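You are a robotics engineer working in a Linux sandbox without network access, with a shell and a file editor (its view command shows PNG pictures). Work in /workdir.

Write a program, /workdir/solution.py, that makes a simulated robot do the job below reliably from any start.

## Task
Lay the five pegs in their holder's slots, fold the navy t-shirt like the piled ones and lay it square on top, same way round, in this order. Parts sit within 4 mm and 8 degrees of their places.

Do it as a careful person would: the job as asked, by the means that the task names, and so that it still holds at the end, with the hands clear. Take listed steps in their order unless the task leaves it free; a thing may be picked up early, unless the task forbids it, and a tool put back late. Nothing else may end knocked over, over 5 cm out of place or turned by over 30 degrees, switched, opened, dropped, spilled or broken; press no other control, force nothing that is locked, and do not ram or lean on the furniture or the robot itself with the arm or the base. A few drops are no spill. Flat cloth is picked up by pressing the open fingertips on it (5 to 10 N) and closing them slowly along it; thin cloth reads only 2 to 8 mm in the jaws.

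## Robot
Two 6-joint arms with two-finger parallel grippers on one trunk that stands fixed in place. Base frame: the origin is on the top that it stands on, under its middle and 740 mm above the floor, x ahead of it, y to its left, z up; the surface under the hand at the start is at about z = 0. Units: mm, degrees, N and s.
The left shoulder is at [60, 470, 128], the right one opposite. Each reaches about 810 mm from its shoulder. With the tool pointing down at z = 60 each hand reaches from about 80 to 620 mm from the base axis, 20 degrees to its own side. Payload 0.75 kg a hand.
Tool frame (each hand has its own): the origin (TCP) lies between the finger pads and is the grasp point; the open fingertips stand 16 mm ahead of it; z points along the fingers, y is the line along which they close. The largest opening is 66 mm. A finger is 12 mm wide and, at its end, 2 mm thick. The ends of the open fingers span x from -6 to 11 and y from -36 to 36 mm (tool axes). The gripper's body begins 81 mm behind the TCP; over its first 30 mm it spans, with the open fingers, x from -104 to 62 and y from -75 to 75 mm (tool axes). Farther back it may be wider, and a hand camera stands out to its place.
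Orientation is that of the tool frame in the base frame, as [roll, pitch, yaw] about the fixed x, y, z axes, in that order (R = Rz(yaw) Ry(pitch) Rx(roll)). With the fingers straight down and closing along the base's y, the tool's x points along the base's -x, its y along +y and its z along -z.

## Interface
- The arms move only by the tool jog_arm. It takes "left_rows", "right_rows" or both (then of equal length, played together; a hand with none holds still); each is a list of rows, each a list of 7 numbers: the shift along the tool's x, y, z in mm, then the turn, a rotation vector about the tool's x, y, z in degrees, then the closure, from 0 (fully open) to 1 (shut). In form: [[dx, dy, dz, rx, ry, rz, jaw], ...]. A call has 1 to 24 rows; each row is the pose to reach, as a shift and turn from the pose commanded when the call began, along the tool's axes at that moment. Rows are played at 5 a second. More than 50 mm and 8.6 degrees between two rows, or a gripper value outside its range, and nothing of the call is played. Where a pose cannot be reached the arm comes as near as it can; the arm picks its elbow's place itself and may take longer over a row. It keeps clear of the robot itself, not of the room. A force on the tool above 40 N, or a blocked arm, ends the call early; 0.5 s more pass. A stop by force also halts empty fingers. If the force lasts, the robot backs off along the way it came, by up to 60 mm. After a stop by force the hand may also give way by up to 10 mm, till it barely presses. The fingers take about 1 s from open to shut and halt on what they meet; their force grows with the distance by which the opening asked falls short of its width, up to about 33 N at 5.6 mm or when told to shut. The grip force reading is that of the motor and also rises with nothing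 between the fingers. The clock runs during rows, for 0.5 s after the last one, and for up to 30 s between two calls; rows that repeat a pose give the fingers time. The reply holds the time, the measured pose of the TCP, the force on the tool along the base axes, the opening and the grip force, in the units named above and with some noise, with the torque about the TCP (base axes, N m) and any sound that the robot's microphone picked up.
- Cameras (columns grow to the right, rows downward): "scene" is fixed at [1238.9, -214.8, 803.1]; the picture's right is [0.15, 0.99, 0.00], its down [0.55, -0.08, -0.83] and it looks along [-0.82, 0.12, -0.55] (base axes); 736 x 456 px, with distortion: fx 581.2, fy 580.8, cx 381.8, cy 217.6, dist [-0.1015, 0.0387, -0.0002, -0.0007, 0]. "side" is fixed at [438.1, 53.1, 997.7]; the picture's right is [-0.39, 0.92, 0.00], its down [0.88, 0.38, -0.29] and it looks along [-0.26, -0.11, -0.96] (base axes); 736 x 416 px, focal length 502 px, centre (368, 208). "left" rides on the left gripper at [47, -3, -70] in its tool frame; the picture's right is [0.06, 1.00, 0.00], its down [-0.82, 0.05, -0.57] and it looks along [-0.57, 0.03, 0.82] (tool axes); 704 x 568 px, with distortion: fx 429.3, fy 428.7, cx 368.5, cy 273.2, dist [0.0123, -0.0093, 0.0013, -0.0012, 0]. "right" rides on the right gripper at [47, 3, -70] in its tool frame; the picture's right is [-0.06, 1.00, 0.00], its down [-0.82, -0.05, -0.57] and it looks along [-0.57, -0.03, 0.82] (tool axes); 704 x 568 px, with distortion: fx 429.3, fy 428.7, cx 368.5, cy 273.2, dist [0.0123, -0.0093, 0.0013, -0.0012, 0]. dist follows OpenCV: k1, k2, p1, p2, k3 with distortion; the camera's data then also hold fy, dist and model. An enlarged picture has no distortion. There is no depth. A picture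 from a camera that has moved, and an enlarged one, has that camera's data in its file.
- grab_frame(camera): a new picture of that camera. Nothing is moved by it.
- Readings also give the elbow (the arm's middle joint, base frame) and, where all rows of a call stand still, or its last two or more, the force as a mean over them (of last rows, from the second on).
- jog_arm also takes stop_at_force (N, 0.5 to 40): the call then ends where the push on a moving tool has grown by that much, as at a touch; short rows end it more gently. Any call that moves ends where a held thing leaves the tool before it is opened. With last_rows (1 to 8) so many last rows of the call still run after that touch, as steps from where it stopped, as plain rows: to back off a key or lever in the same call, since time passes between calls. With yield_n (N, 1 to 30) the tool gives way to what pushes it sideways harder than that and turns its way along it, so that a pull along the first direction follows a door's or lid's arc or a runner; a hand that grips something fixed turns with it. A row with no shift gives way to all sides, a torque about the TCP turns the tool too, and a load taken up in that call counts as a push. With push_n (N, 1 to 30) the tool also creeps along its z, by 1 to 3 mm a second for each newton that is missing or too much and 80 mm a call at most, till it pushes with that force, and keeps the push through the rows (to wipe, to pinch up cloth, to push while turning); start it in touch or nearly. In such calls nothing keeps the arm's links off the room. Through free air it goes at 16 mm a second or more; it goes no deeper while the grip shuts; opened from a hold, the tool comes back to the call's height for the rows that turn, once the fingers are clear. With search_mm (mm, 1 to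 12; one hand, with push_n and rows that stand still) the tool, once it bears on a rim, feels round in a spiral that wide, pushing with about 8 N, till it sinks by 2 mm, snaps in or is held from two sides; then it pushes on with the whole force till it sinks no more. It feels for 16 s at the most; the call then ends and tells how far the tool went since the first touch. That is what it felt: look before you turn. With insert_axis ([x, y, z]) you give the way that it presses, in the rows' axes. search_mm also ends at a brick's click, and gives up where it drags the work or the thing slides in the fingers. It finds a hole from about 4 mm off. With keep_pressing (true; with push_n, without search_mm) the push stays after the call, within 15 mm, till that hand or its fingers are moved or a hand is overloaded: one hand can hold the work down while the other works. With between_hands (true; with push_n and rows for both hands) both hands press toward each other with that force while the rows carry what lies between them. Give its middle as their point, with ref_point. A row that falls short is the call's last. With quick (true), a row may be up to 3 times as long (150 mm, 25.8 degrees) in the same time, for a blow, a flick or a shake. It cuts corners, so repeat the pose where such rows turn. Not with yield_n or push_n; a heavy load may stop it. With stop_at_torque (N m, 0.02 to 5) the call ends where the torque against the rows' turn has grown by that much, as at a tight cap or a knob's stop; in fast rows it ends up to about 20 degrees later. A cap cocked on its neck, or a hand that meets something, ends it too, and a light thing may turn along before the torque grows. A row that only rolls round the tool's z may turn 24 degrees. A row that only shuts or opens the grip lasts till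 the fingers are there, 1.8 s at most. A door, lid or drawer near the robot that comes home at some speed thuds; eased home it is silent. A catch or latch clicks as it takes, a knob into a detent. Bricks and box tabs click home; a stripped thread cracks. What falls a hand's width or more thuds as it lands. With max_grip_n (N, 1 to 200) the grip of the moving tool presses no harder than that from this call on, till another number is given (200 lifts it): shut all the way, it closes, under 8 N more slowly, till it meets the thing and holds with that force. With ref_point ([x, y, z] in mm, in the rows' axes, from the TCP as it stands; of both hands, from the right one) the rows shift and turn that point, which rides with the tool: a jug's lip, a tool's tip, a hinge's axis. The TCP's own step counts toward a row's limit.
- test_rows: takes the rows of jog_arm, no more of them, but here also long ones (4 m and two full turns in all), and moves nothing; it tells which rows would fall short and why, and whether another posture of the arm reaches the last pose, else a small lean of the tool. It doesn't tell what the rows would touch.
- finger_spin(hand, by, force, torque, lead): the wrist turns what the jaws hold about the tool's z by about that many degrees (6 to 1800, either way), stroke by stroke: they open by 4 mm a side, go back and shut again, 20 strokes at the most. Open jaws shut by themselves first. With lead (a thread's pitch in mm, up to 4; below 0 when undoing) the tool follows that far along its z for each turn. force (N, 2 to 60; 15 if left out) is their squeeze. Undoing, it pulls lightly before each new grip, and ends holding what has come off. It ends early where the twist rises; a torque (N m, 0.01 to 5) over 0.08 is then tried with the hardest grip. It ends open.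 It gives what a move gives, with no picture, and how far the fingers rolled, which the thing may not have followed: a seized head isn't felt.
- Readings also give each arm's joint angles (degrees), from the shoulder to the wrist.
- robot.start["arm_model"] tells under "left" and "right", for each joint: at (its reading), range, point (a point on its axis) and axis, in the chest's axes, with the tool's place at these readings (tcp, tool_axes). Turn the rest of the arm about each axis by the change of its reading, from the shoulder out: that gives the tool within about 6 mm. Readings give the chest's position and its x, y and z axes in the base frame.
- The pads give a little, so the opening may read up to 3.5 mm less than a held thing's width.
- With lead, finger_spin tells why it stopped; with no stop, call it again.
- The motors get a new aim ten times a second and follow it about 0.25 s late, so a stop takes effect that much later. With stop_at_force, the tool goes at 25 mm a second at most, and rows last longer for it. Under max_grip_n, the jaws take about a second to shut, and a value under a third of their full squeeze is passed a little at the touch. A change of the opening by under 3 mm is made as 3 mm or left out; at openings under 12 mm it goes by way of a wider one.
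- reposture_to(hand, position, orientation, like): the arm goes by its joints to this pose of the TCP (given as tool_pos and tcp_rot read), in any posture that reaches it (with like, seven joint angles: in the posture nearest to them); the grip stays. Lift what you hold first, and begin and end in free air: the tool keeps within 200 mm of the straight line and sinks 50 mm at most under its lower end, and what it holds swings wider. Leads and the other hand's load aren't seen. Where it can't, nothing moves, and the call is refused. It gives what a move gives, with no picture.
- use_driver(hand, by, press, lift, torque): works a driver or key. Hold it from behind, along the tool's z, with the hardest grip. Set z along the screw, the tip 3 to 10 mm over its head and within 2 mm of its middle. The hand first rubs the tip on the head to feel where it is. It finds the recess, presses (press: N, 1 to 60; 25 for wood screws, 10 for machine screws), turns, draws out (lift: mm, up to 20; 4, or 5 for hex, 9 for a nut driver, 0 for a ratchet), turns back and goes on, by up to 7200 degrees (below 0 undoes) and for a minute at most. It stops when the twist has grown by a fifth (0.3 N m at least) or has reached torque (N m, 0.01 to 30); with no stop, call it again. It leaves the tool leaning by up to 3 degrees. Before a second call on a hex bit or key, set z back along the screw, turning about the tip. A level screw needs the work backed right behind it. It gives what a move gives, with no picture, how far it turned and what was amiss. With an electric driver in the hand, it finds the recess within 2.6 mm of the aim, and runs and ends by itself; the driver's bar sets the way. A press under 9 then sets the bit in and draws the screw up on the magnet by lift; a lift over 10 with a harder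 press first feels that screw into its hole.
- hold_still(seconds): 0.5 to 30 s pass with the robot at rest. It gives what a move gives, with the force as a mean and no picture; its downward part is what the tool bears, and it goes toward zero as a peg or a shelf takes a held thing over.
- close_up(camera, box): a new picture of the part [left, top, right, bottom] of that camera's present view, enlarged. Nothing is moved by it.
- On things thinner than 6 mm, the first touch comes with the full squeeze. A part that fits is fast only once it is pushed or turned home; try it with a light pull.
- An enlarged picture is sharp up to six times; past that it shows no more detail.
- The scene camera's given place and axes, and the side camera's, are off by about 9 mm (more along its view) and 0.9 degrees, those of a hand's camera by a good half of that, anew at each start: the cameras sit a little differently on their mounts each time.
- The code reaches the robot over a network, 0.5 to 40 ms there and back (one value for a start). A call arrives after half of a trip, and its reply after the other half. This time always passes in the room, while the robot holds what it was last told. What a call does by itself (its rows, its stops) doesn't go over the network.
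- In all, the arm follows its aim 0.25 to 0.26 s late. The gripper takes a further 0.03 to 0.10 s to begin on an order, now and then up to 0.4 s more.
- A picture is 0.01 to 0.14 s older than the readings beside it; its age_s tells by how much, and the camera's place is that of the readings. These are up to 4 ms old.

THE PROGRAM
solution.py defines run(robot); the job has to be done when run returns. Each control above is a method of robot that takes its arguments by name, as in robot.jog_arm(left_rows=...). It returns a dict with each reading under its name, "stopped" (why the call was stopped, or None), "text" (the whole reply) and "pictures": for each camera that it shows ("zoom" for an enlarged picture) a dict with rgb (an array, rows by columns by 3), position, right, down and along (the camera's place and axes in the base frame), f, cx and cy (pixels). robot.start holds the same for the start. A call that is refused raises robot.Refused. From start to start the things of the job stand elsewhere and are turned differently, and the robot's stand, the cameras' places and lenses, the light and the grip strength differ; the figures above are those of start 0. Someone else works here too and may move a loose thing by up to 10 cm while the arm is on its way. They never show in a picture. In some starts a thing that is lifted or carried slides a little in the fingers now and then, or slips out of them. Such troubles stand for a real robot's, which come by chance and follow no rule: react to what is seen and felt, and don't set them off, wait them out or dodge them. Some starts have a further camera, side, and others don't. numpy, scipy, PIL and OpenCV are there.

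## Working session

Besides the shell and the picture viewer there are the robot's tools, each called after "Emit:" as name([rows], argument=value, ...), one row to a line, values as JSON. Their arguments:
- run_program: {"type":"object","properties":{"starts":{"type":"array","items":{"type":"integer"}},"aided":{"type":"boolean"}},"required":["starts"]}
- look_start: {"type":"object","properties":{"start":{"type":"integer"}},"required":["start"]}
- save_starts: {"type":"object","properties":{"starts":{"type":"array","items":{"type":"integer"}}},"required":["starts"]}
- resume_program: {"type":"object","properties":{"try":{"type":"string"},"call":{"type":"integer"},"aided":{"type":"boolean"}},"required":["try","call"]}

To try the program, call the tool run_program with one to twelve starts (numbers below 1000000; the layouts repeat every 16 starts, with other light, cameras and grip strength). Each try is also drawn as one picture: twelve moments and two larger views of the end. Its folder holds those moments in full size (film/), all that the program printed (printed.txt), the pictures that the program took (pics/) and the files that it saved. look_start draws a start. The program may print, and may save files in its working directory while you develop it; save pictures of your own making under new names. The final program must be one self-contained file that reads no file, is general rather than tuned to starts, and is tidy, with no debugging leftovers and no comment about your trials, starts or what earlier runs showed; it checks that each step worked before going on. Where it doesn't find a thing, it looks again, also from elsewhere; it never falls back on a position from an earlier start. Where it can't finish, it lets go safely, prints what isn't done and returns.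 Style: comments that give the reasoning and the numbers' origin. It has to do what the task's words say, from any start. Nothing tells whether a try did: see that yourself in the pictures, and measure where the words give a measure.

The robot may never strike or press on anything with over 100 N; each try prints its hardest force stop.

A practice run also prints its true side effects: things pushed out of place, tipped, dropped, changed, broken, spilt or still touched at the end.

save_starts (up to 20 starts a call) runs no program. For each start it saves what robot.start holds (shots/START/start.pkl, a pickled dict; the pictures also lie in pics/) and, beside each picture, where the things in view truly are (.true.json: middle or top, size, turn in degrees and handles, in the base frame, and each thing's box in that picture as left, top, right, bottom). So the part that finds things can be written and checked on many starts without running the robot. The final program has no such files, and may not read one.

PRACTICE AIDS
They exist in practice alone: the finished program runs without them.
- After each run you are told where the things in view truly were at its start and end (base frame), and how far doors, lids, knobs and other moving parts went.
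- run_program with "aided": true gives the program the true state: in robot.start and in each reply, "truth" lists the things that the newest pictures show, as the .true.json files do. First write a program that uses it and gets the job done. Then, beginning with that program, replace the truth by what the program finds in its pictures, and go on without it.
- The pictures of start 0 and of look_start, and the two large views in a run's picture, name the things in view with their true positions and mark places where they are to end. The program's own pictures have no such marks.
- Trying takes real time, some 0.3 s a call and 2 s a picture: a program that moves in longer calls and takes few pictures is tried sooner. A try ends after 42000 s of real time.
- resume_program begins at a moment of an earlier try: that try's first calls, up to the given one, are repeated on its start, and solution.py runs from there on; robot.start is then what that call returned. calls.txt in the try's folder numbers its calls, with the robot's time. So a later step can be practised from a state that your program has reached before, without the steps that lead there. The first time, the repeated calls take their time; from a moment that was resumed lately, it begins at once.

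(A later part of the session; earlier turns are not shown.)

View /workdir/v/m0.png

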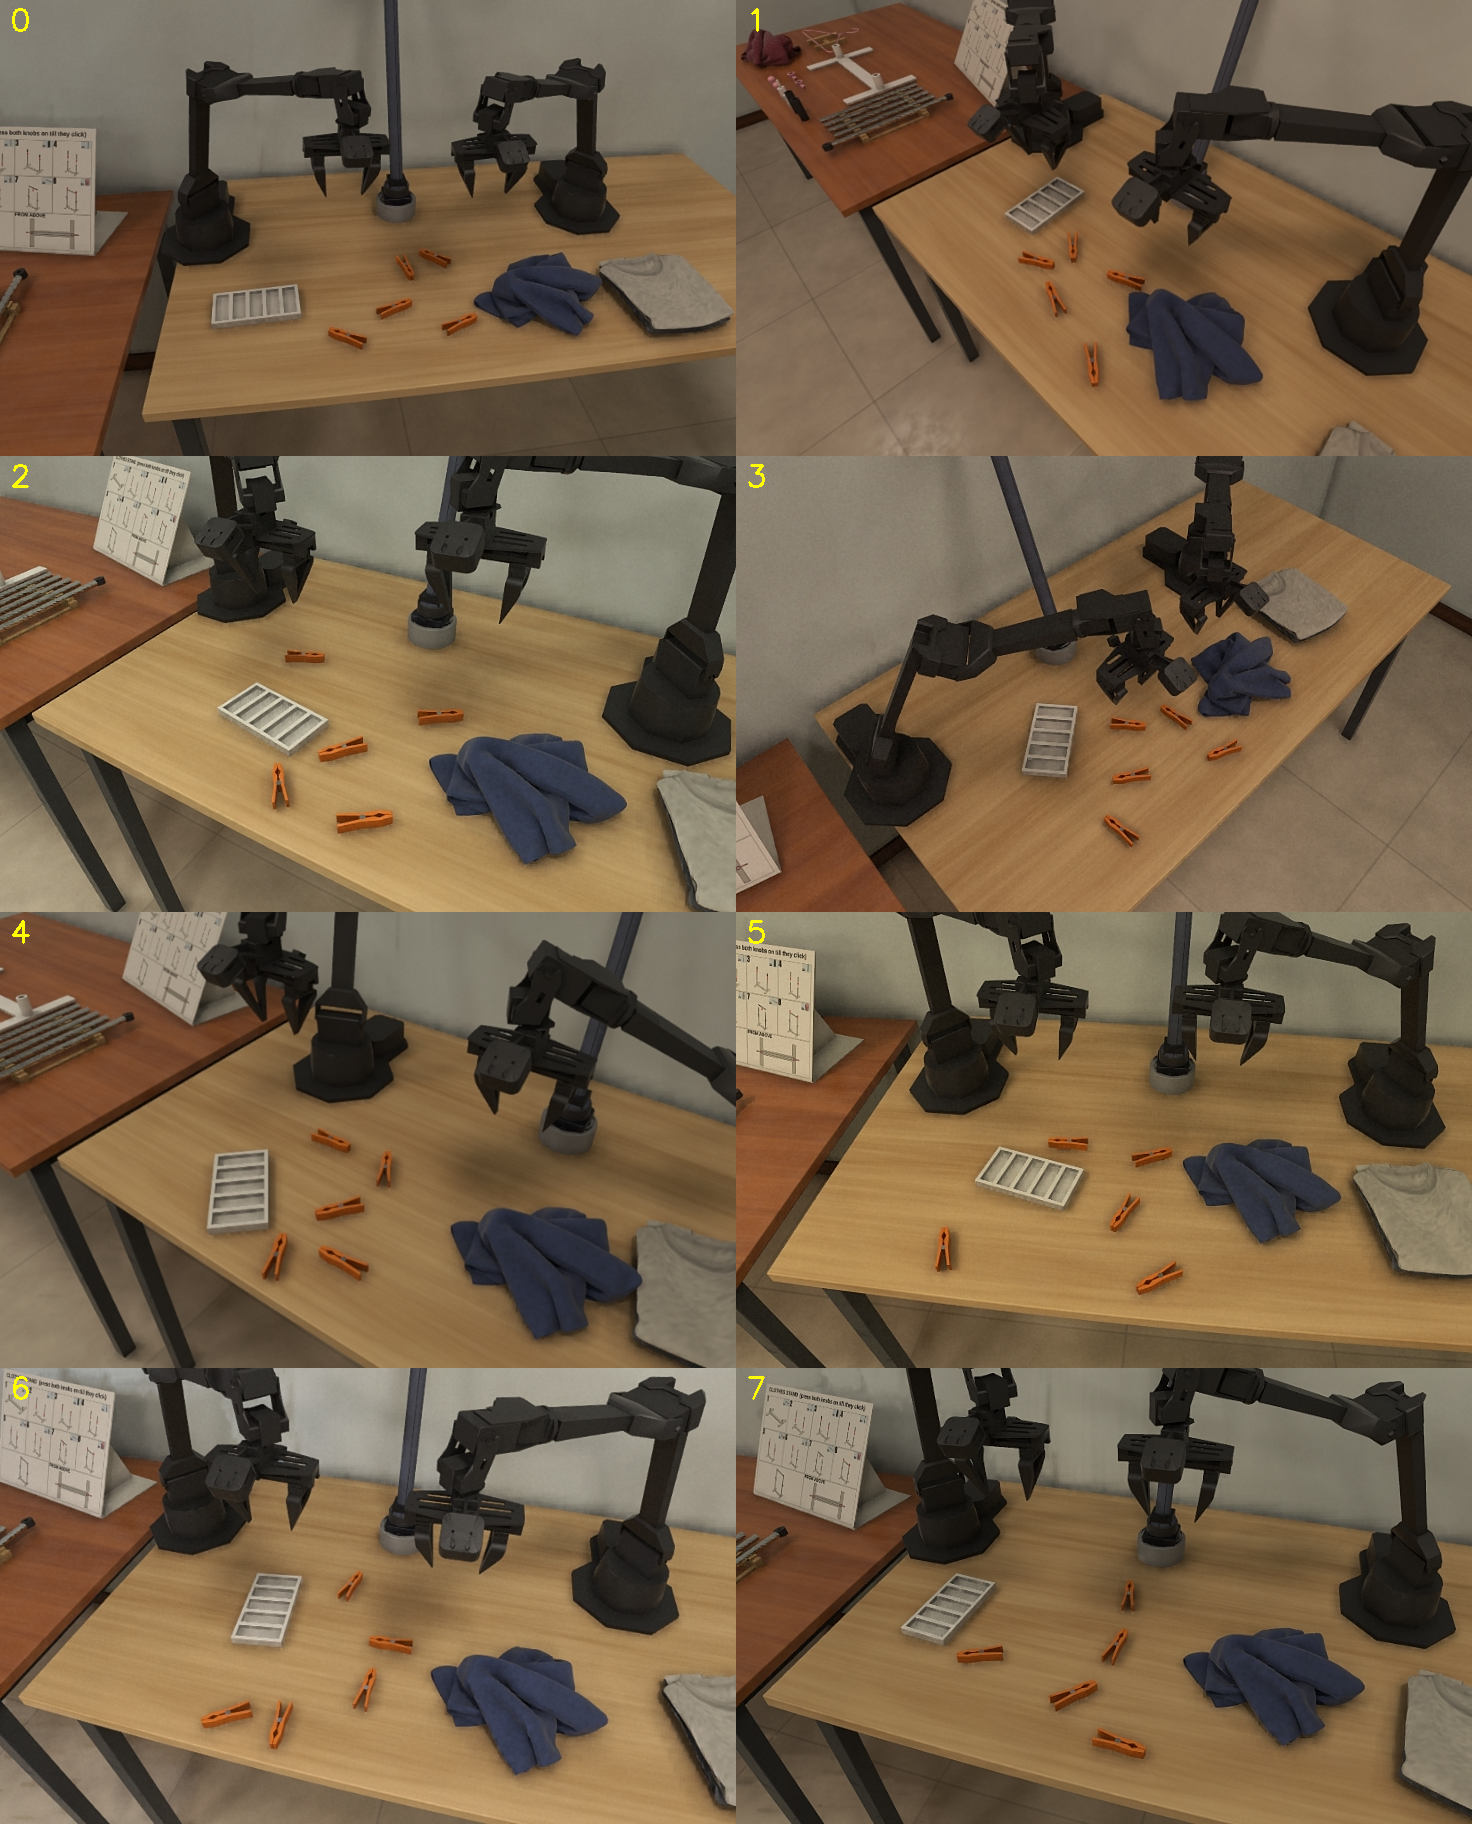

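View /workdir/v/m1.png

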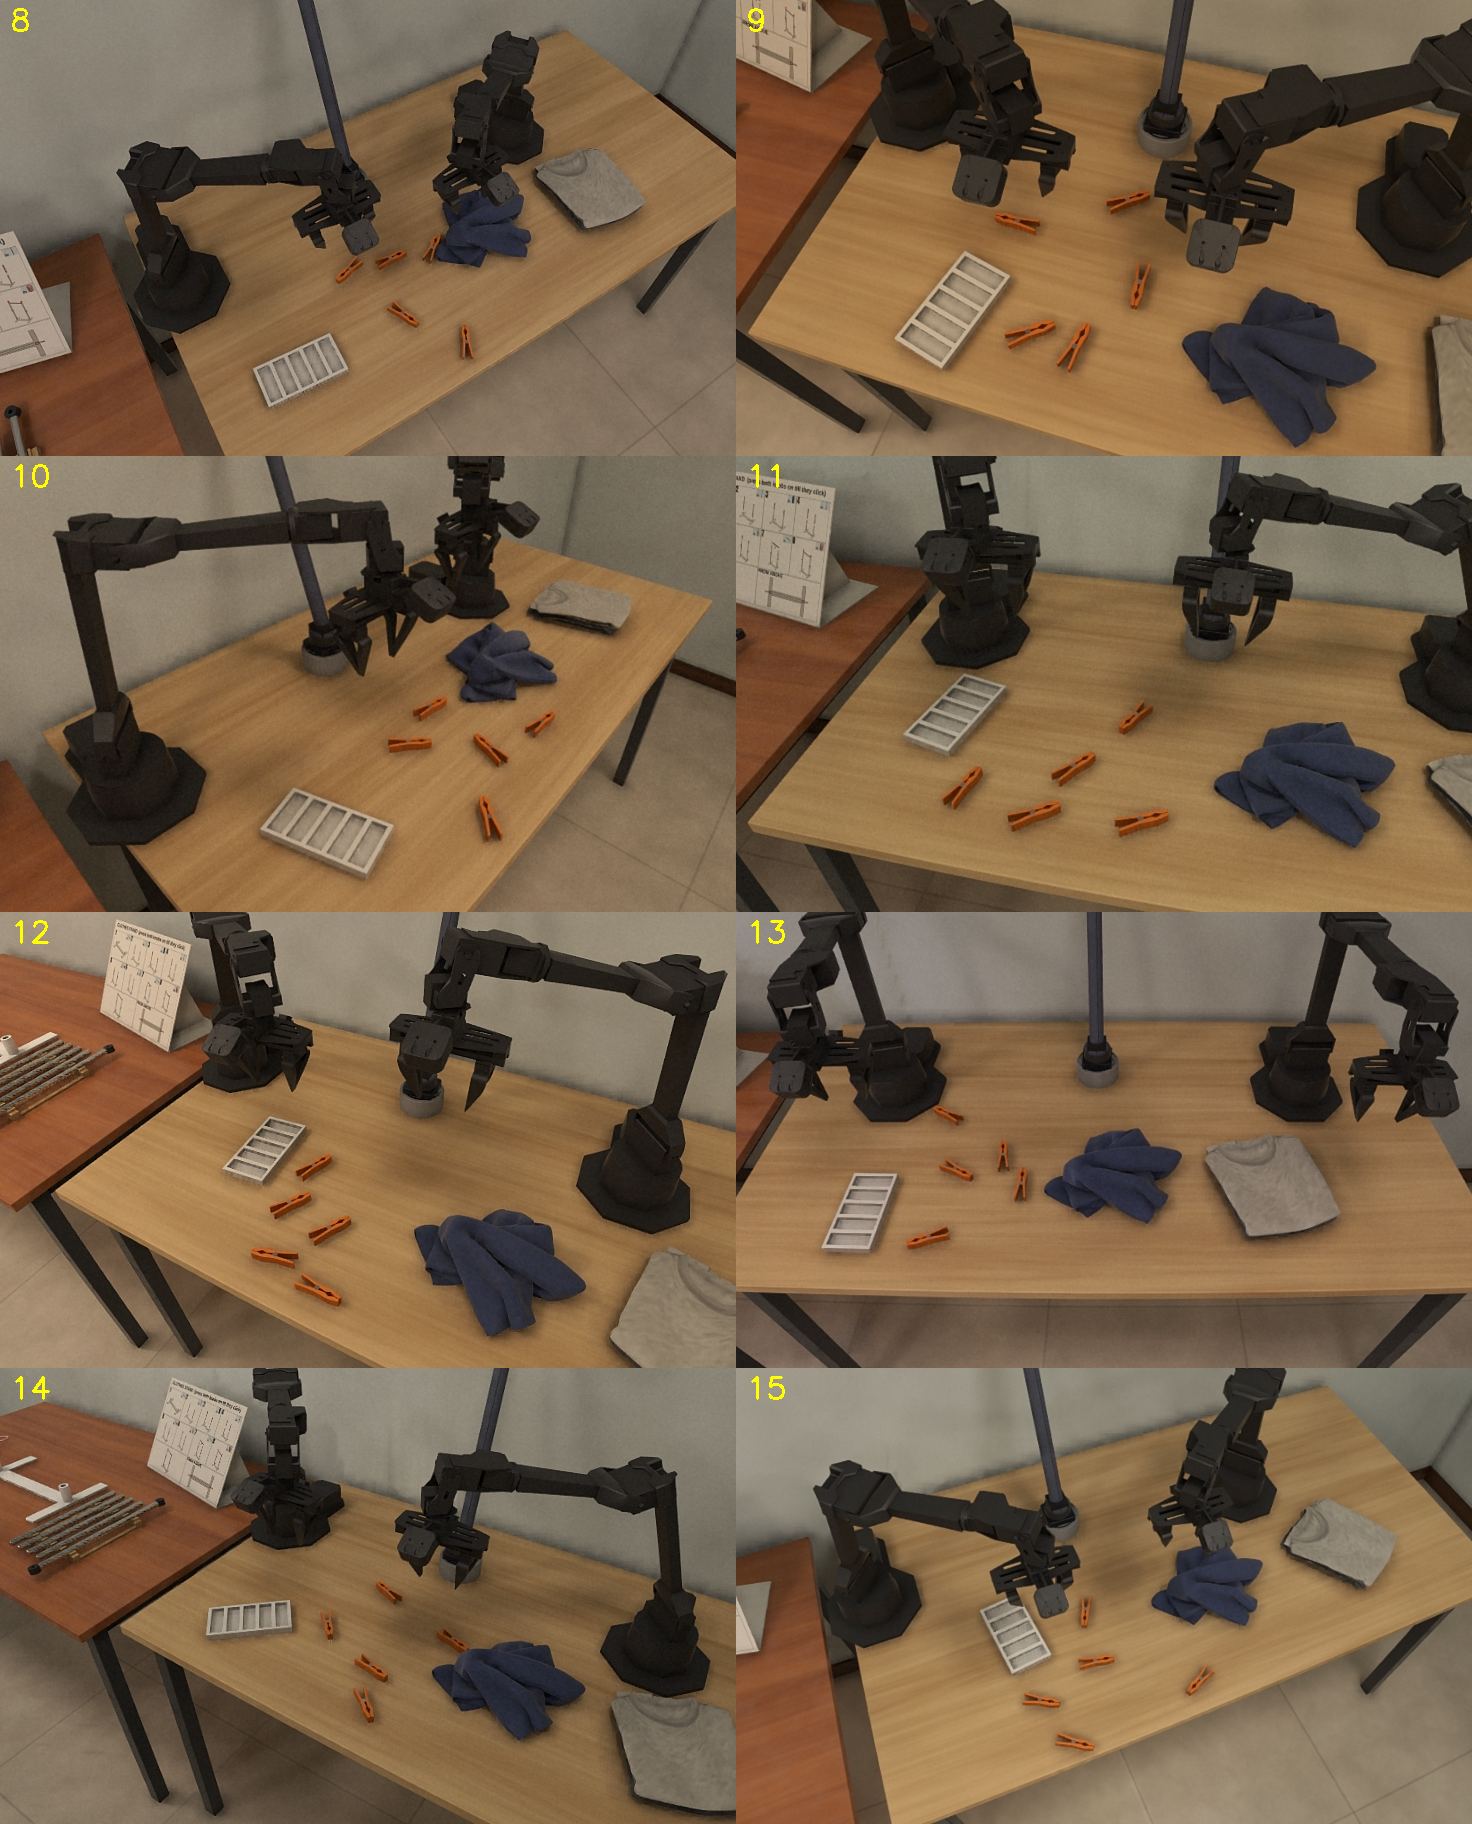

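```bash
cd /workdir; python3 -c "
import json,pickle
for i in range(16):
    t=json.load(open(f'shots/{i}/pics/000_scene.true.json'))
    d=pickle.load(open(f'shots/{i}/start.pkl','rb'))
    print('==',i, d['pictures']['scene']['position'], d['pictures']['scene']['rgb'].shape, d['pictures']['side']['position'], d['arm_model']['left']['point'][1], d['chest position'])
    for o in t['things']:
        if o['name']=='line peg': print('  peg',o['centre'],o['yaw'],o['tilt'],o['size'],end=';')
        else: print('\n ',{k:v for k,v in o.items() if k not in('box','foot_top_z')})
"; python3 -m pip list 2>/dev/null; ls /usr/local/lib/python3.13/site-packages
```

```text
== 0 [1238.9 -214.8  803.1] (456, 736, 3) [438.1  53.1 997.7] [60.0, 470.0, 0.0] [0.0, 0.0, 127.9]

  {'name': 'peg holder', 'centre': [325.0, -342.0, 8.0], 'size': [92.0, 176.0, 15.0], 'yaw': -177.0, 'tilt': 0}
  peg [430.0, 59.0, 8.0] 112.0 0 [76.0, 23.0, 16.0];  peg [368.0, -62.0, 8.0] 111.0 0 [76.0, 23.0, 16.0];  peg [438.0, -167.0, 8.0] -122.0 0 [76.0, 23.0, 16.0];  peg [212.0, 54.0, 8.0] -133.0 0 [76.0, 23.0, 16.0];  peg [240.0, -16.0, 8.0] 10.0 0 [76.0, 23.0, 16.0];
  {'name': 'navy t-shirt', 'centre': [371.0, 252.0, 26.0], 'corners': [[375.0, 103.0, 8.0], [497.0, 278.0, 5.0], [372.0, 386.0, 30.0], [254.0, 224.0, 3.0]], 'top_z': 80.0, 'own_corners': [[427.0, 272.0, 6.0], [398.0, 227.0, 2.0], [363.0, 286.0, 1.0], [363.0, 106.0, 7.0]], 'lies_open': 0.2, 'neck': [329.0, 216.0, 2.0]}
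== 1 [702.7 426.2 695.8] (456, 736, 3) [ -44.5   16.5 1301.4] [60.0, 470.0, 0.0] [0.0, -0.1, 128.0]

  {'name': 'peg holder', 'centre': [268.0, -224.0, 8.0], 'size': [92.0, 176.0, 15.0], 'yaw': 96.0, 'tilt': 0}
  peg [431.0, 0.0, 8.0] -111.0 0 [76.0, 23.0, 16.0];  peg [474.0, 152.0, 8.0] 52.0 0 [76.0, 23.0, 16.0];  peg [394.0, -98.0, 8.0] 116.0 0 [76.0, 23.0, 16.0];  peg [315.0, -74.0, 8.0] 49.0 0 [76.0, 23.0, 16.0];  peg [301.0, 66.0, 8.0] -68.0 0 [76.0, 23.0, 16.0];
  {'name': 'navy t-shirt', 'centre': [316.0, 247.0, 26.0], 'corners': [[324.0, 98.0, 8.0], [441.0, 276.0, 5.0], [314.0, 381.0, 30.0], [200.0, 216.0, 3.0]], 'top_z': 80.0, 'own_corners': [[371.0, 268.0, 6.0], [344.0, 222.0, 2.0], [307.0, 281.0, 1.0], [312.0, 101.0, 7.0]], 'lies_open': 0.2, 'neck': [274.0, 210.0, 2.0]}
== 2 [885.8 380.7 601.1] (456, 736, 3) [ 569.3 -309.3 1239.1] [60.0, 470.0, 0.0] [-0.0, -0.0, 128.0]

  {'name': 'peg holder', 'centre': [372.0, -128.0, 8.0], 'size': [92.0, 176.0, 15.0], 'yaw': -8.0, 'tilt': 0}
  peg [491.0, -22.0, 8.0] -139.0 0 [76.0, 23.0, 16.0];  peg [487.0, 121.0, 8.0] 126.0 0 [76.0, 23.0, 16.0];  peg [197.0, -183.0, 8.0] 112.0 0 [76.0, 23.0, 16.0];  peg [384.0, 21.0, 8.0] -39.0 0 [76.0, 23.0, 16.0];  peg [238.0, 124.0, 8.0] 122.0 0 [76.0, 23.0, 16.0];
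  {'name': 'navy t-shirt', 'centre': [327.0, 300.0, 26.0], 'corners': [[343.0, 151.0, 8.0], [451.0, 335.0, 5.0], [319.0, 433.0, 30.0], [213.0, 264.0, 3.0]], 'top_z': 80.0, 'own_corners': [[382.0, 323.0, 6.0], [356.0, 276.0, 2.0], [317.0, 333.0, 1.0], [331.0, 154.0, 7.0]], 'lies_open': 0.2, 'neck': [288.0, 261.0, 2.0]}
== 3 [ 803.6 -580.  1020.5] (456, 736, 3) [ 404.6  137.  1329.1] [60.0, 470.0, 0.0] [0.1, 0.1, 128.0]

  {'name': 'peg holder', 'centre': [198.0, -179.0, 8.0], 'size': [92.0, 176.0, 15.0], 'yaw': -139.0, 'tilt': 0}
  peg [472.0, 63.0, 8.0] -109.0 0 [76.0, 23.0, 16.0];  peg [285.0, -34.0, 8.0] 39.0 0 [76.0, 23.0, 16.0];  peg [451.0, -218.0, 8.0] -175.0 0 [76.0, 23.0, 16.0];  peg [340.0, 57.0, 8.0] -174.0 0 [76.0, 23.0, 16.0];  peg [382.0, -121.0, 8.0] -122.0 0 [76.0, 23.0, 16.0];
  {'name': 'navy t-shirt', 'centre': [361.0, 252.0, 26.0], 'corners': [[377.0, 103.0, 8.0], [485.0, 287.0, 5.0], [352.0, 385.0, 30.0], [247.0, 215.0, 3.0]], 'top_z': 80.0, 'own_corners': [[416.0, 276.0, 6.0], [390.0, 228.0, 2.0], [351.0, 285.0, 1.0], [365.0, 106.0, 7.0]], 'lies_open': 0.21, 'neck': [322.0, 213.0, 2.0]}

  {'name': 'piled t-shirt', 'centre': [309.0, 539.0, 31.0], 'size': [215.0, 244.0, 21.0], 'yaw': 83.0, 'tilt': 0}
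== 4 [881. 180. 657.] (456, 736, 3) [ 374.5 -289.  1001.8] [60.0, 470.0, 0.0] [-0.1, 0.0, 127.9]

  {'name': 'peg holder', 'centre': [442.0, -390.0, 8.0], 'size': [92.0, 176.0, 15.0], 'yaw': 133.0, 'tilt': 0}
  peg [513.0, -246.0, 8.0] -153.0 0 [76.0, 23.0, 16.0];  peg [468.0, -163.0, 8.0] -87.0 0 [76.0, 23.0, 16.0];  peg [259.0, -343.0, 8.0] 92.0 0 [76.0, 23.0, 16.0];  peg [266.0, -222.0, 8.0] -152.0 0 [76.0, 23.0, 16.0];  peg [388.0, -229.0, 8.0] -36.0 0 [76.0, 23.0, 16.0];
  {'name': 'navy t-shirt', 'centre': [306.0, 82.0, 27.0], 'corners': [[321.0, -66.0, 8.0], [430.0, 117.0, 5.0], [291.0, 208.0, 43.0], [192.0, 47.0, 3.0]], 'top_z': 81.0, 'own_corners': [[361.0, 106.0, 6.0], [336.0, 60.0, 2.0], [296.0, 116.0, 1.0], [309.0, -63.0, 7.0]], 'lies_open': 0.2, 'neck': [266.0, 44.0, 2.0]}

  {'name': 'piled t-shirt', 'centre': [252.0, 294.0, 31.0], 'size': [215.0, 244.0, 21.0], 'yaw': 101.0, 'tilt': 0}

  {'name': 'piled t-shirt', 'centre': [238.0, 293.0, 10.0], 'size': [215.0, 244.0, 21.0], 'yaw': 98.0, 'tilt': 0}
== 5 [922.7 -20.7 709.8] (456, 736, 3) [ 542.4  216.7 1281.8] [60.0, 470.0, 0.0] [0.1, 0.1, 128.0]

  {'name': 'peg holder', 'centre': [322.0, -246.0, 8.0], 'size': [92.0, 176.0, 15.0], 'yaw': 167.0, 'tilt': 0}
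  peg [490.0, -350.0, 8.0] -163.0 0 [76.0, 23.0, 16.0];  peg [506.0, -2.0, 8.0] -54.0 0 [76.0, 23.0, 16.0];  peg [228.0, -193.0, 8.0] -87.0 0 [76.0, 23.0, 16.0];  peg [384.0, -68.0, 8.0] -24.0 0 [76.0, 23.0, 16.0];  peg [246.0, -27.0, 8.0] 114.0 0 [76.0, 23.0, 16.0];
  {'name': 'navy t-shirt', 'centre': [294.0, 174.0, 26.0], 'corners': [[254.0, 30.0, 8.0], [423.0, 161.0, 5.0], [336.0, 301.0, 30.0], [175.0, 182.0, 3.0]], 'top_z': 80.0, 'own_corners': [[354.0, 176.0, 6.0], [313.0, 141.0, 2.0], [297.0, 209.0, 1.0], [244.0, 37.0, 7.0]], 'lies_open': 0.21, 'neck': [243.0, 152.0, 2.0]}
== 6 [877.2 162.6 678.1] (456, 736, 3) [-18.9 179.9 948.4] [60.0, 470.0, 0.0] [0.1, 0.0, 128.1]

  {'name': 'peg holder', 'centre': [275.0, -200.0, 8.0], 'size': [92.0, 176.0, 15.0], 'yaw': -81.0, 'tilt': 0}
  peg [514.0, -169.0, 8.0] -54.0 0 [76.0, 23.0, 16.0];  peg [507.0, -84.0, 8.0] 7.0 0 [76.0, 23.0, 16.0];  peg [409.0, 28.0, 8.0] 178.0 0 [76.0, 23.0, 16.0];  peg [177.0, -65.0, 8.0] 168.0 0 [76.0, 23.0, 16.0];  peg [306.0, 43.0, 8.0] -86.0 0 [76.0, 23.0, 16.0];
  {'name': 'navy t-shirt', 'centre': [375.0, 271.0, 26.0], 'corners': [[351.0, 123.0, 8.0], [503.0, 272.0, 5.0], [401.0, 402.0, 30.0], [255.0, 265.0, 3.0]], 'top_z': 80.0, 'own_corners': [[434.0, 280.0, 6.0], [396.0, 241.0, 2.0], [373.0, 306.0, 1.0], [340.0, 129.0, 7.0]], 'lies_open': 0.2, 'neck': [326.0, 244.0, 2.0]}
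== 7 [936.6 180.  633.7] (456, 736, 3) [ 496.5 -187.7 1346.4] [60.0, 470.0, 0.0] [-0.1, -0.1, 128.2]

  {'name': 'peg holder', 'centre': [289.0, -337.0, 8.0], 'size': [92.0, 176.0, 15.0], 'yaw': 85.0, 'tilt': 0}
  peg [304.0, -9.0, 8.0] 173.0 0 [76.0, 23.0, 16.0];  peg [426.0, -42.0, 8.0] 137.0 0 [76.0, 23.0, 16.0];  peg [165.0, -25.0, 8.0] -169.0 0 [76.0, 23.0, 16.0];  peg [497.0, 52.0, 8.0] 84.0 0 [76.0, 23.0, 16.0];  peg [389.0, -223.0, 8.0] -65.0 0 [76.0, 23.0, 16.0];
  {'name': 'navy t-shirt', 'centre': [309.0, 256.0, 26.0], 'corners': [[307.0, 107.0, 8.0], [436.0, 276.0, 5.0], [316.0, 390.0, 30.0], [191.0, 234.0, 3.0]], 'top_z': 80.0, 'own_corners': [[366.0, 273.0, 6.0], [335.0, 230.0, 2.0], [303.0, 291.0, 1.0], [295.0, 111.0, 7.0]], 'lies_open': 0.2, 'neck': [265.0, 222.0, 2.0]}
== 8 [ 866.  -423.8 1155.3] (456, 736, 3) [ 369.6   34.3 1367.4] [60.0, 470.0, 0.0] [-0.1, 0.1, 127.8]

  {'name': 'peg holder', 'centre': [375.0, -324.0, 8.0], 'size': [92.0, 176.0, 15.0], 'yaw': 176.0, 'tilt': 0}
  peg [379.0, -74.0, 8.0] 19.0 0 [76.0, 23.0, 16.0];  peg [503.0, 4.0, 8.0] 150.0 0 [76.0, 23.0, 16.0];  peg [266.0, 80.0, 8.0] 125.0 0 [76.0, 23.0, 16.0];  peg [240.0, -19.0, 8.0] 86.0 0 [76.0, 23.0, 16.0];  peg [217.0, -120.0, 8.0] -73.0 0 [76.0, 23.0, 16.0];
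  {'name': 'navy t-shirt', 'centre': [278.0, 218.0, 26.0], 'corners': [[296.0, 72.0, 10.0], [403.0, 252.0, 5.0], [270.0, 352.0, 29.0], [164.0, 183.0, 3.0]], 'top_z': 80.0, 'own_corners': [[333.0, 241.0, 6.0], [307.0, 194.0, 2.0], [268.0, 251.0, 1.0], [286.0, 75.0, 9.0]], 'lies_open': 0.2, 'neck': [238.0, 180.0, 2.0]}
== 9 [723.  113.5 836.4] (456, 736, 3) [ 203.5   73.7 1363.2] [60.0, 470.0, 0.0] [0.1, 0.0, 128.1]

  {'name': 'peg holder', 'centre': [435.0, -227.0, 8.0], 'size': [92.0, 176.0, 15.0], 'yaw': 77.0, 'tilt': 0}
  peg [440.0, -27.0, 8.0] 169.0 0 [76.0, 23.0, 16.0];  peg [316.0, 37.0, 8.0] 3.0 0 [76.0, 23.0, 16.0];  peg [439.0, -100.0, 8.0] 128.0 0 [76.0, 23.0, 16.0];  peg [163.0, -22.0, 8.0] 127.0 0 [76.0, 23.0, 16.0];  peg [260.0, -193.0, 8.0] -90.0 0 [76.0, 23.0, 16.0];
  {'name': 'navy t-shirt', 'centre': [373.0, 273.0, 26.0], 'corners': [[391.0, 124.0, 8.0], [496.0, 310.0, 5.0], [362.0, 406.0, 30.0], [259.0, 234.0, 3.0]], 'top_z': 80.0, 'own_corners': [[427.0, 298.0, 6.0], [403.0, 250.0, 2.0], [362.0, 306.0, 1.0], [379.0, 127.0, 7.0]], 'lies_open': 0.2, 'neck': [334.0, 233.0, 2.0]}
== 10 [ 725.2 -608.8  636.2] (456, 736, 3) [ 405.8    2.6 1008.9] [60.0, 470.0, 0.0] [0.1, 0.2, 127.9]

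  {'name': 'peg holder', 'centre': [342.0, -311.0, 8.0], 'size': [92.0, 176.0, 15.0], 'yaw': -73.0, 'tilt': 0}
  peg [424.0, 0.0, 8.0] 163.0 0 [76.0, 23.0, 16.0];  peg [276.0, 25.0, 8.0] 81.0 0 [76.0, 23.0, 16.0];  peg [312.0, -83.0, 8.0] 47.0 0 [76.0, 23.0, 16.0];  peg [507.0, -131.0, 8.0] 138.0 0 [76.0, 23.0, 16.0];  peg [460.0, 128.0, 8.0] 84.0 0 [76.0, 23.0, 16.0];
  {'name': 'navy t-shirt', 'centre': [294.0, 239.0, 26.0], 'corners': [[311.0, 90.0, 8.0], [418.0, 275.0, 5.0], [284.0, 372.0, 30.0], [180.0, 201.0, 3.0]], 'top_z': 80.0, 'own_corners': [[349.0, 263.0, 6.0], [323.0, 216.0, 2.0], [284.0, 272.0, 1.0], [299.0, 93.0, 7.0]], 'lies_open': 0.2, 'neck': [255.0, 199.0, 2.0]}
== 11 [9.512e+02 4.000e-01 6.907e+02] (456, 736, 3) [ 590.7 -252.3 1340.4] [60.0, 470.0, 0.0] [0.0, -0.0, 128.1]

  {'name': 'peg holder', 'centre': [288.0, -412.0, 8.0], 'size': [92.0, 176.0, 15.0], 'yaw': -102.0, 'tilt': 0}
  peg [442.0, -335.0, 8.0] 163.0 0 [76.0, 23.0, 16.0];  peg [452.0, -61.0, 8.0] 118.0 0 [76.0, 23.0, 16.0];  peg [371.0, -181.0, 8.0] 142.0 0 [76.0, 23.0, 16.0];  peg [470.0, -215.0, 8.0] 125.0 0 [76.0, 23.0, 16.0];  peg [242.0, -109.0, 8.0] -26.0 0 [76.0, 23.0, 16.0];
  {'name': 'navy t-shirt', 'centre': [326.0, 178.0, 26.0], 'corners': [[368.0, 34.0, 8.0], [441.0, 235.0, 5.0], [293.0, 307.0, 30.0], [220.0, 121.0, 3.0]], 'top_z': 80.0, 'own_corners': [[375.0, 211.0, 6.0], [359.0, 160.0, 2.0], [310.0, 209.0, 1.0], [356.0, 35.0, 7.0]], 'lies_open': 0.2, 'neck': [294.0, 132.0, 2.0]}
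== 12 [822.4 319.6 669.6] (456, 736, 3) [ 85.7  24.3 954. ] [60.0, 470.0, 0.0] [0.0, 0.0, 128.2]

  {'name': 'peg holder', 'centre': [286.0, -221.0, 8.0], 'size': [92.0, 176.0, 15.0], 'yaw': 95.0, 'tilt': 0}
  peg [286.0, -103.0, 8.0] 159.0 0 [76.0, 23.0, 16.0];  peg [514.0, 51.0, 8.0] 88.0 0 [76.0, 23.0, 16.0];  peg [387.0, -89.0, 8.0] 150.0 0 [76.0, 23.0, 16.0];  peg [495.0, -49.0, 8.0] -74.0 0 [76.0, 23.0, 16.0];  peg [403.0, 5.0, 8.0] 151.0 0 [76.0, 23.0, 16.0];
  {'name': 'navy t-shirt', 'centre': [341.0, 284.0, 26.0], 'corners': [[341.0, 135.0, 8.0], [468.0, 306.0, 5.0], [346.0, 418.0, 30.0], [224.0, 260.0, 3.0]], 'top_z': 80.0, 'own_corners': [[398.0, 302.0, 6.0], [368.0, 258.0, 2.0], [334.0, 318.0, 1.0], [330.0, 139.0, 7.0]], 'lies_open': 0.2, 'neck': [298.0, 250.0, 2.0]}
== 13 [980.9  49.9 831.9] (456, 736, 3) [ 180.4  154.9 1124. ] [60.0, 470.0, 0.0] [0.1, -0.1, 128.1]

  {'name': 'peg holder', 'centre': [410.0, -444.0, 8.0], 'size': [92.0, 176.0, 15.0], 'yaw': -91.0, 'tilt': 0}
  peg [470.0, -299.0, 8.0] -68.0 0 [76.0, 23.0, 16.0];  peg [342.0, -141.0, 8.0] -179.0 0 [76.0, 23.0, 16.0];  peg [146.0, -336.0, 8.0] -119.0 0 [76.0, 23.0, 16.0];  peg [267.0, -189.0, 8.0] -172.0 0 [76.0, 23.0, 16.0];  peg [309.0, -278.0, 8.0] 62.0 0 [76.0, 23.0, 16.0];
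  {'name': 'navy t-shirt', 'centre': [318.0, 49.0, 26.0], 'corners': [[359.0, -95.0, 8.0], [434.0, 105.0, 5.0], [286.0, 179.0, 30.0], [211.0, -7.0, 3.0]], 'top_z': 80.0, 'own_corners': [[368.0, 82.0, 6.0], [351.0, 31.0, 2.0], [302.0, 80.0, 1.0], [346.0, -94.0, 7.0]], 'lies_open': 0.2, 'neck': [286.0, 4.0, 2.0]}

  {'name': 'piled t-shirt', 'centre': [351.0, 345.0, 31.0], 'size': [215.0, 244.0, 21.0], 'yaw': 104.0, 'tilt': 0}

  {'name': 'piled t-shirt', 'centre': [337.0, 344.0, 10.0], 'size': [215.0, 244.0, 21.0], 'yaw': 101.0, 'tilt': 0}
== 14 [1068.7  435.6  806.6] (456, 736, 3) [ -25.5 -157.8  968.3] [60.0, 470.0, 0.0] [-0.0, 0.2, 128.1]

  {'name': 'peg holder', 'centre': [409.0, -296.0, 8.0], 'size': [92.0, 176.0, 15.0], 'yaw': 41.0, 'tilt': 0}
  peg [334.0, -144.0, 8.0] 43.0 0 [76.0, 23.0, 16.0];  peg [476.0, 42.0, 8.0] 49.0 0 [76.0, 23.0, 16.0];  peg [393.0, 4.0, 8.0] 77.0 0 [76.0, 23.0, 16.0];  peg [170.0, -98.0, 8.0] -110.0 0 [76.0, 23.0, 16.0];  peg [241.0, 104.0, 8.0] 72.0 0 [76.0, 23.0, 16.0];
  {'name': 'navy t-shirt', 'centre': [292.0, 248.0, 26.0], 'corners': [[339.0, 106.0, 8.0], [405.0, 309.0, 5.0], [254.0, 376.0, 29.0], [188.0, 187.0, 3.0]], 'top_z': 80.0, 'own_corners': [[340.0, 283.0, 6.0], [325.0, 231.0, 2.0], [274.0, 278.0, 1.0], [327.0, 106.0, 7.0]], 'lies_open': 0.2, 'neck': [262.0, 201.0, 2.0]}
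== 15 [ 891.7 -254.4 1127.1] (456, 736, 3) [ 116.9  427.4 1244.9] [60.0, 470.0, 0.0] [0.1, -0.0, 128.0]

  {'name': 'peg holder', 'centre': [254.0, -193.0, 8.0], 'size': [92.0, 176.0, 15.0], 'yaw': 97.0, 'tilt': 0}
  peg [534.0, -158.0, 8.0] 55.0 0 [76.0, 23.0, 16.0];  peg [508.0, 130.0, 8.0] -64.0 0 [76.0, 23.0, 16.0];  peg [384.0, -52.0, 8.0] 78.0 0 [76.0, 23.0, 16.0];  peg [426.0, -190.0, 8.0] 59.0 0 [76.0, 23.0, 16.0];  peg [261.0, -30.0, 8.0] -25.0 0 [76.0, 23.0, 16.0];
```

```bash
cd /workdir; cat > solution.py <<'EOF'
import numpy as np, time, pickle
from scipy.spatial.transform import Rotation as Rot
def run(robot):
    print([m for m in dir(robot) if not m.startswith('_')])
    print(robot.start.keys())
    t=time.time()
    r=robot.close_up(camera='scene', box=[450,200,630,350]); print(time.time()-t, r['text'], {k:v for k,v in r['pictures']['zoom'].items() if k!='rgb'})
    r=robot.close_up(camera='scene', box=[300,200,460,330]); print(time.time()-t)
    r=robot.close_up(camera='scene', box=[70,240,190,360]); print(time.time()-t)
    r=robot.grab_frame(camera='left'); print(time.time()-t, r['text'], r.keys())
    r=robot.jog_arm(left_rows=[[0,-40*i,0,0,0,0,0] for i in range(1,6)]); print(time.time()-t, r['text'], r.keys(), r.get('pictures',{}).keys())
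    r=robot.grab_frame(camera='left'); print(time.time()-t, r['text'], r.keys())
    r=robot.test_rows(left_rows=[[0,-400,0,0,0,0,0],[-500,-400,0,0,0,0,0]]); print(time.time()-t, r)
    r=robot.hold_still(seconds=2); print(time.time()-t, r)
    print(robot.start.get('truth'))
EOF
```

```text
(no output)
```

Emit:
run_program(starts=[13], aided=true)

```text
start 13: the program ran to its end; ended at 4 s after 8 calls; force stops 0; side effects: none; picture: runs/002_start13/film.png
truly, at the start (base frame, mm): peg holder middle [410.0, -444.0, 8.0], turned -91.0 degrees; line peg middle [470.0, -299.0, 8.0], turned -68.0 degrees; line peg middle [342.0, -141.0, 8.0], turned -179.0 degrees; line peg middle [146.0, -336.0, 8.0], turned -119.0 degrees; line peg middle [267.0, -189.0, 8.0], turned -172.0 degrees; line peg middle [309.0, -278.0, 8.0], turned 62.0 degrees; navy t-shirt middle [318.0, 49.0, 26.0], its own corners (two of the hem, then the upper outer ends) [[368.0, 82.0, 6.0], [351.0, 31.0, 2.0], [302.0, 80.0, 1.0], [346.0, -94.0, 7.0]], the middle of its top edge [286.0, 4.0, 2.0], 20% lying open; piled t-shirt middle [351.0, 345.0, 31.0], turned 104.0 degrees; piled t-shirt middle [337.0, 344.0, 10.0], turned 101.0 degrees
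truly, at the end (base frame, mm): peg holder middle [410.0, -444.0, 8.0], turned -91.0 degrees; line peg middle [470.0, -299.0, 8.0], turned -68.0 degrees; line peg middle [342.0, -141.0, 8.0], turned -179.0 degrees; line peg middle [146.0, -336.0, 8.0], turned -119.0 degrees; line peg middle [267.0, -189.0, 8.0], turned -172.0 degrees; line peg middle [309.0, -278.0, 8.0], turned 62.0 degrees; navy t-shirt middle [318.0, 49.0, 26.0], its own corners (two of the hem, then the upper outer ends) [[368.0, 82.0, 6.0], [351.0, 31.0, 2.0], [302.0, 80.0, 1.0], [346.0, -94.0, 7.0]], the middle of its top edge [286.0, 4.0, 2.0], 20% lying open; piled t-shirt middle [351.0, 345.0, 31.0], turned 104.0 degrees; piled t-shirt middle [337.0, 344.0, 10.0], turned 101.0 degrees
e': [76.0, 23.0, 16.0], 'yaw': -179.0, 'tilt': 0, 'foot_top_z': [0.0, 16.0]}, {'name': 'line peg', 'centre': [146.0, -336.0, 8.0], 'size': [76.0, 23.0, 16.0], 'yaw': -119.0, 'tilt': 0, 'foot_top_z': [0.0, 16.0]}, {'name': 'line peg', 'centre': [267.0, -189.0, 8.0], 'size': [76.0, 23.0, 16.0], 'yaw': -172.0, 'tilt': 0, 'foot_top_z': [0.0, 16.0]}, {'name': 'line peg', 'centre': [309.0, -278.0, 8.0], 'size': [76.0, 23.0, 16.0], 'yaw': 62.0, 'tilt': 0, 'foot_top_z': [0.0, 16.0]}, {'name': 'navy t-shirt', 'centre': [318.0, 49.0, 26.0], 'corners': [[359.0, -95.0, 8.0], [434.0, 105.0, 5.0], [286.0, 179.0, 30.0], [211.0, -7.0, 3.0]], 'top_z': 80.0, 'own_corners': [[368.0, 82.0, 6.0], [351.0, 31.0, 2.0], [302.0, 80.0, 1.0], [346.0, -94.0, 7.0]], 'lies_open': 0.2, 'neck': [286.0, 4.0, 2.0]}, {'name': 'piled t-shirt', 'centre': [351.0, 345.0, 31.0], 'size': [215.0, 244.0, 21.0], 'yaw': 104.0, 'tilt': 0, 'foot_top_z': [21.0, 41.0]}, {'name': 'piled t-shirt', 'centre': [337.0, 344.0, 10.0], 'size': [215.0, 244.0, 21.0], 'yaw':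 101.0, 'tilt': 0, 'foot_top_z': [-2.0, 22.0]}], 'pictures': {}}
[{'name': 'peg holder', 'centre': [410.0, -444.0, 8.0], 'size': [92.0, 176.0, 15.0], 'yaw': -91.0, 'tilt': 0, 'foot_top_z': [0.0, 15.0]}, {'name': 'line peg', 'centre': [470.0, -299.0, 8.0], 'size': [76.0, 23.0, 16.0], 'yaw': -68.0, 'tilt': 0, 'foot_top_z': [0.0, 16.0]}, {'name': 'line peg', 'centre': [342.0, -141.0, 8.0], 'size': [76.0, 23.0, 16.0], 'yaw': -179.0, 'tilt': 0, 'foot_top_z': [0.0, 16.0]}, {'name': 'line peg', 'centre': [146.0, -336.0, 8.0], 'size': [76.0, 23.0, 16.0], 'yaw': -119.0, 'tilt': 0, 'foot_top_z': [0.0, 16.0]}, {'name': 'line peg', 'centre': [267.0, -189.0, 8.0], 'size': [76.0, 23.0, 16.0], 'yaw': -172.0, 'tilt': 0, 'foot_top_z': [0.0, 16.0]}, {'name': 'line peg', 'centre': [309.0, -278.0, 8.0], 'size': [76.0, 23.0, 16.0], 'yaw': 62.0, 'tilt': 0, 'foot_top_z': [0.0, 16.0]}, {'name': 'navy t-shirt', 'centre': [318.0, 49.0, 26.0], 'corners': [[359.0, -95.0, 8.0], [434.0, 105.0, 5.0], [286.0, 179.0, 30.0], [211.0, -7.0, 3.0]], 'top_z': 80.0, 'own_corners': [[368.0, 82.0, 6.0], [351.0, 31.0, 2.0], [302.0, 80.0, 1.0], [346.0, -94.0, 7.0]], 'lies_open': 0.2, 'neck': [286.0, 4.0, 2.0]}, {'name': 'piled t-shirt', 'centre': [351.0, 345.0, 31.0], 'size': [215.0, 244.0, 21.0], 'yaw': 104.0, 'tilt': 0, 'foot_top_z': [21.0, 41.0]}, {'name': 'piled t-shirt', 'centre': [337.0, 344.0, 10.0], 'size': [215.0, 244.0, 21.0], 'yaw': 101.0, 'tilt': 0, 'foot_top_z': [-2.0, 22.0]}]
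```

```bash
cd /workdir; ls -R runs/002_start13 | head -60; cut -c1-900 runs/002_start13/printed.txt; cat runs/002_start13/calls.txt
```

```text
runs/002_start13:
calls.txt
film
film.png
pics
printed.txt
solution.py

runs/002_start13/film:
00_0s.png
01_0s.png
02_0s.png
03_0s.png
04_0s.png
05_0s.png
06_4s.png
07_4s.png
08_4s.png
09_4s.png
10_4s.png
11_4s.png

runs/002_start13/pics:
000_left.json
000_left.png
000_right.json
000_right.png
000_scene.json
000_scene.png
000_side.json
000_side.png
001_zoom.json
001_zoom.png
002_zoom.json
002_zoom.png
003_zoom.json
003_zoom.png
004_left.json
004_left.png
006_left.json
006_left.png
['Refused', 'start']
dict_keys(['stopped', 'text', 'clock', 'left_tool_pos', 'left_tcp_rot', 'left_ft_force', 'left_torque', 'left_grip_width', 'left_finger_force', 'left_joint angles', 'left_elbow', 'right_tool_pos', 'right_tcp_rot', 'right_ft_force', 'right_torque', 'right_grip_width', 'right_finger_force', 'right_joint angles', 'right_elbow', 'chest position', 'chest axes', 'truth', 'pictures', 'arm_model'])
0.547372579574585 2.95 times; it has an f, cx and cy of its own {'position': array([980.9,  49.9, 831.9]), 'right': array([-0.0178,  0.9998,  0.    ]), 'down': array([ 0.7058,  0.0126, -0.7083]), 'along': array([-0.7081, -0.0126, -0.706 ]), 'f': 1549.8, 'cx': -109.0, 'cy': 52.8, 'age_s': 0.024}
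0.9864256381988525
1.3818573951721191
1.9465384483337402 taken dict_keys(['stopped', 'text', 'taken', 'truth', 'pictures'])
2.9860548973083496 clock: 1.7
left_tool_pos: [395.3, 272.7, 253.5]
left_tcp_rot: [179.4, -1.2, 179.5]
left_ft_force: [-2.2, 1.8, -2.3]
left_torque: [-0.01, -0.05, -0.04]
left_grip_width: 65.9
left_finger_force: 0.0
left_joint angles: [30.4, 7.0, 0.0, 76.4, 0.1, 98.0, 29.9]
left_elbow: [141.9, 422.0, 418.9]
right_tool_pos: [352.4, -404.4, 260.7]
right_tcp_rot: [-179.6, -1.0, -180.0]
right_ft_force: [-0.8, -0.2, 0.6]
right_torque: [0.06, 0.03, 0.04]
right_grip_width: 65.9
right_finger_force: 0.1
right_joint angles: [12.8, -10.4, 0.0, 95.3, -0.2, 96.2, 12.7]
right_elbow: [65.0, -469.0, 433.9]
left joints allow a turn about the tool's z of: [200.0, -140.0]
chest position: [0.1, -0.1, 128.1]
chest axes: [[1.0, 0.0, 0.0], [0.0, 1.0, 0.0], [0.0, 0.0, 1.0]] dict_keys(['stopped', 'text', 'clock', 'left_tool_pos', 'left_tcp_rot', 'left_ft_force', 'left_torque', 'left_grip_width', 'left_finger_force', 'left_joint angles', 'left_elbow', 'right_tool_pos', 'right_tcp_rot', 'right_ft_force', 'right_torque', 'right_grip_width', 'right_finger_force', 'right_joint angles', 'right_elbow', "left joints allow a turn about the tool's z of", 'chest position', 'chest axes', 'truth', 'pictures']) dict_keys([])
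3.616661310195923 taken dict_keys(['stopped', 'text', 'taken', 'truth', 'pictures'])
3.7629659175872803 {'stopped': None, 'text': 'left hand would fall short: row 1, 2 (row 1: joint 5 at its end (1 is at the shoulder); short by 218.0 mm and 0.0 degrees; no clear posture reaches the last pose from here)', 'left hand would fall short': 'row 1, 2 (row 1: joint 5 at its end (1 is at the shoulder); short by 218.0 mm and 0.0 degrees; no clear posture reaches the last pose from here)', 'truth': [{'name': 'peg holder', 'centre': [410.0, -444.0, 8.0], 'size': [92.0, 176.0, 15.0], 'yaw': -91.0, 'tilt': 0, 'foot_top_z': [0.0, 15.0]}, {'name': 'line peg', 'centre': [470.0, -299.0, 8.0], 'size': [76.0, 23.0, 16.0], 'yaw': -68.0, 'tilt': 0, 'foot_top_z': [0.0, 16.0]}, {'name': 'line peg', 'centre': [342.0, -141.0, 8.0], 'size': [76.0, 23.0, 16.0], 'yaw': -179.0, 'tilt': 0, 'foot_top_z': [0.0, 16.0]}, {'name': 'line peg', 'centre': [146.0, -336.0, 8.0], 'size': [76.0, 23.0, 16.0], 'yaw
5.260476350784302 {'stopped': None, 'text': 'clock: 4.2\nleft_tool_pos: [396.1, 272.0, 254.1]\nleft_tcp_rot: [179.4, -1.1, 179.7]\nleft_ft_force: [-3.5, 1.9, -2.1]\nleft_mean force: [-3.21, 2.32, -2.03]\nleft_torque: [0.01, -0.01, -0.06]\nleft_grip_width: 65.9\nleft_finger_force: 0.1\nleft_joint angles: [30.5, 7.2, 0.0, 76.0, 0.1, 98.1, 30.1]\nleft_elbow: [143.1, 421.0, 418.0]\nright_tool_pos: [352.4, -404.4, 260.7]\nright_tcp_rot: [-179.6, -1.0, -180.0]\nright_ft_force: [1.0, 0.4, 0.4]\nright_mean force: [-0.39, -0.07, 0.16]\nright_torque: [-0.01, 0.05, 0.02]\nright_grip_width: 65.9\nright_finger_force: 0.0\nright_joint angles: [12.8, -10.4, 0.0, 95.3, -0.2, 96.2, 12.7]\nright_elbow: [65.0, -469.0, 433.9]\nchest position: [0.1, -0.1, 128.1]\nchest axes: [[1.0, 0.0, 0.0], [0.0, 1.0, 0.0], [0.0, 0.0, 1.0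]]', 'clock': 4.2, 'left_tool_pos': [396.1, 272.0, 254.1], 'left_tcp_rot': [179.4, -1.
[{'name': 'peg holder', 'centre': [410.0, -444.0, 8.0], 'size': [92.0, 176.0, 15.0], 'yaw': -91.0, 'tilt': 0, 'foot_top_z': [0.0, 15.0]}, {'name': 'line peg', 'centre': [470.0, -299.0, 8.0], 'size': [76.0, 23.0, 16.0], 'yaw': -68.0, 'tilt': 0, 'foot_top_z': [0.0, 16.0]}, {'name': 'line peg', 'centre': [342.0, -141.0, 8.0], 'size': [76.0, 23.0, 16.0], 'yaw': -179.0, 'tilt': 0, 'foot_top_z': [0.0, 16.0]}, {'name': 'line peg', 'centre': [146.0, -336.0, 8.0], 'size': [76.0, 23.0, 16.0], 'yaw': -119.0, 'tilt': 0, 'foot_top_z': [0.0, 16.0]}, {'name': 'line peg', 'centre': [267.0, -189.0, 8.0], 'size': [76.0, 23.0, 16.0], 'yaw': -172.0, 'tilt': 0, 'foot_top_z': [0.0, 16.0]}, {'name': 'line peg', 'centre': [309.0, -278.0, 8.0], 'size': [76.0, 23.0, 16.0], 'yaw': 62.0, 'tilt': 0, 'foot_top_z': [0.0, 16.0]}, {'name': 'navy t-shirt', 'centre': [318.0, 49.0, 26.0], 'corners': [[359.0, -95.0, 8.0], [
1 0.1 s close_up
2 0.1 s close_up
3 0.1 s close_up
4 0.1 s grab_frame
5 1.7 s jog_arm
6 1.7 s grab_frame
7 1.7 s test_rows
8 4.2 s hold_still
```

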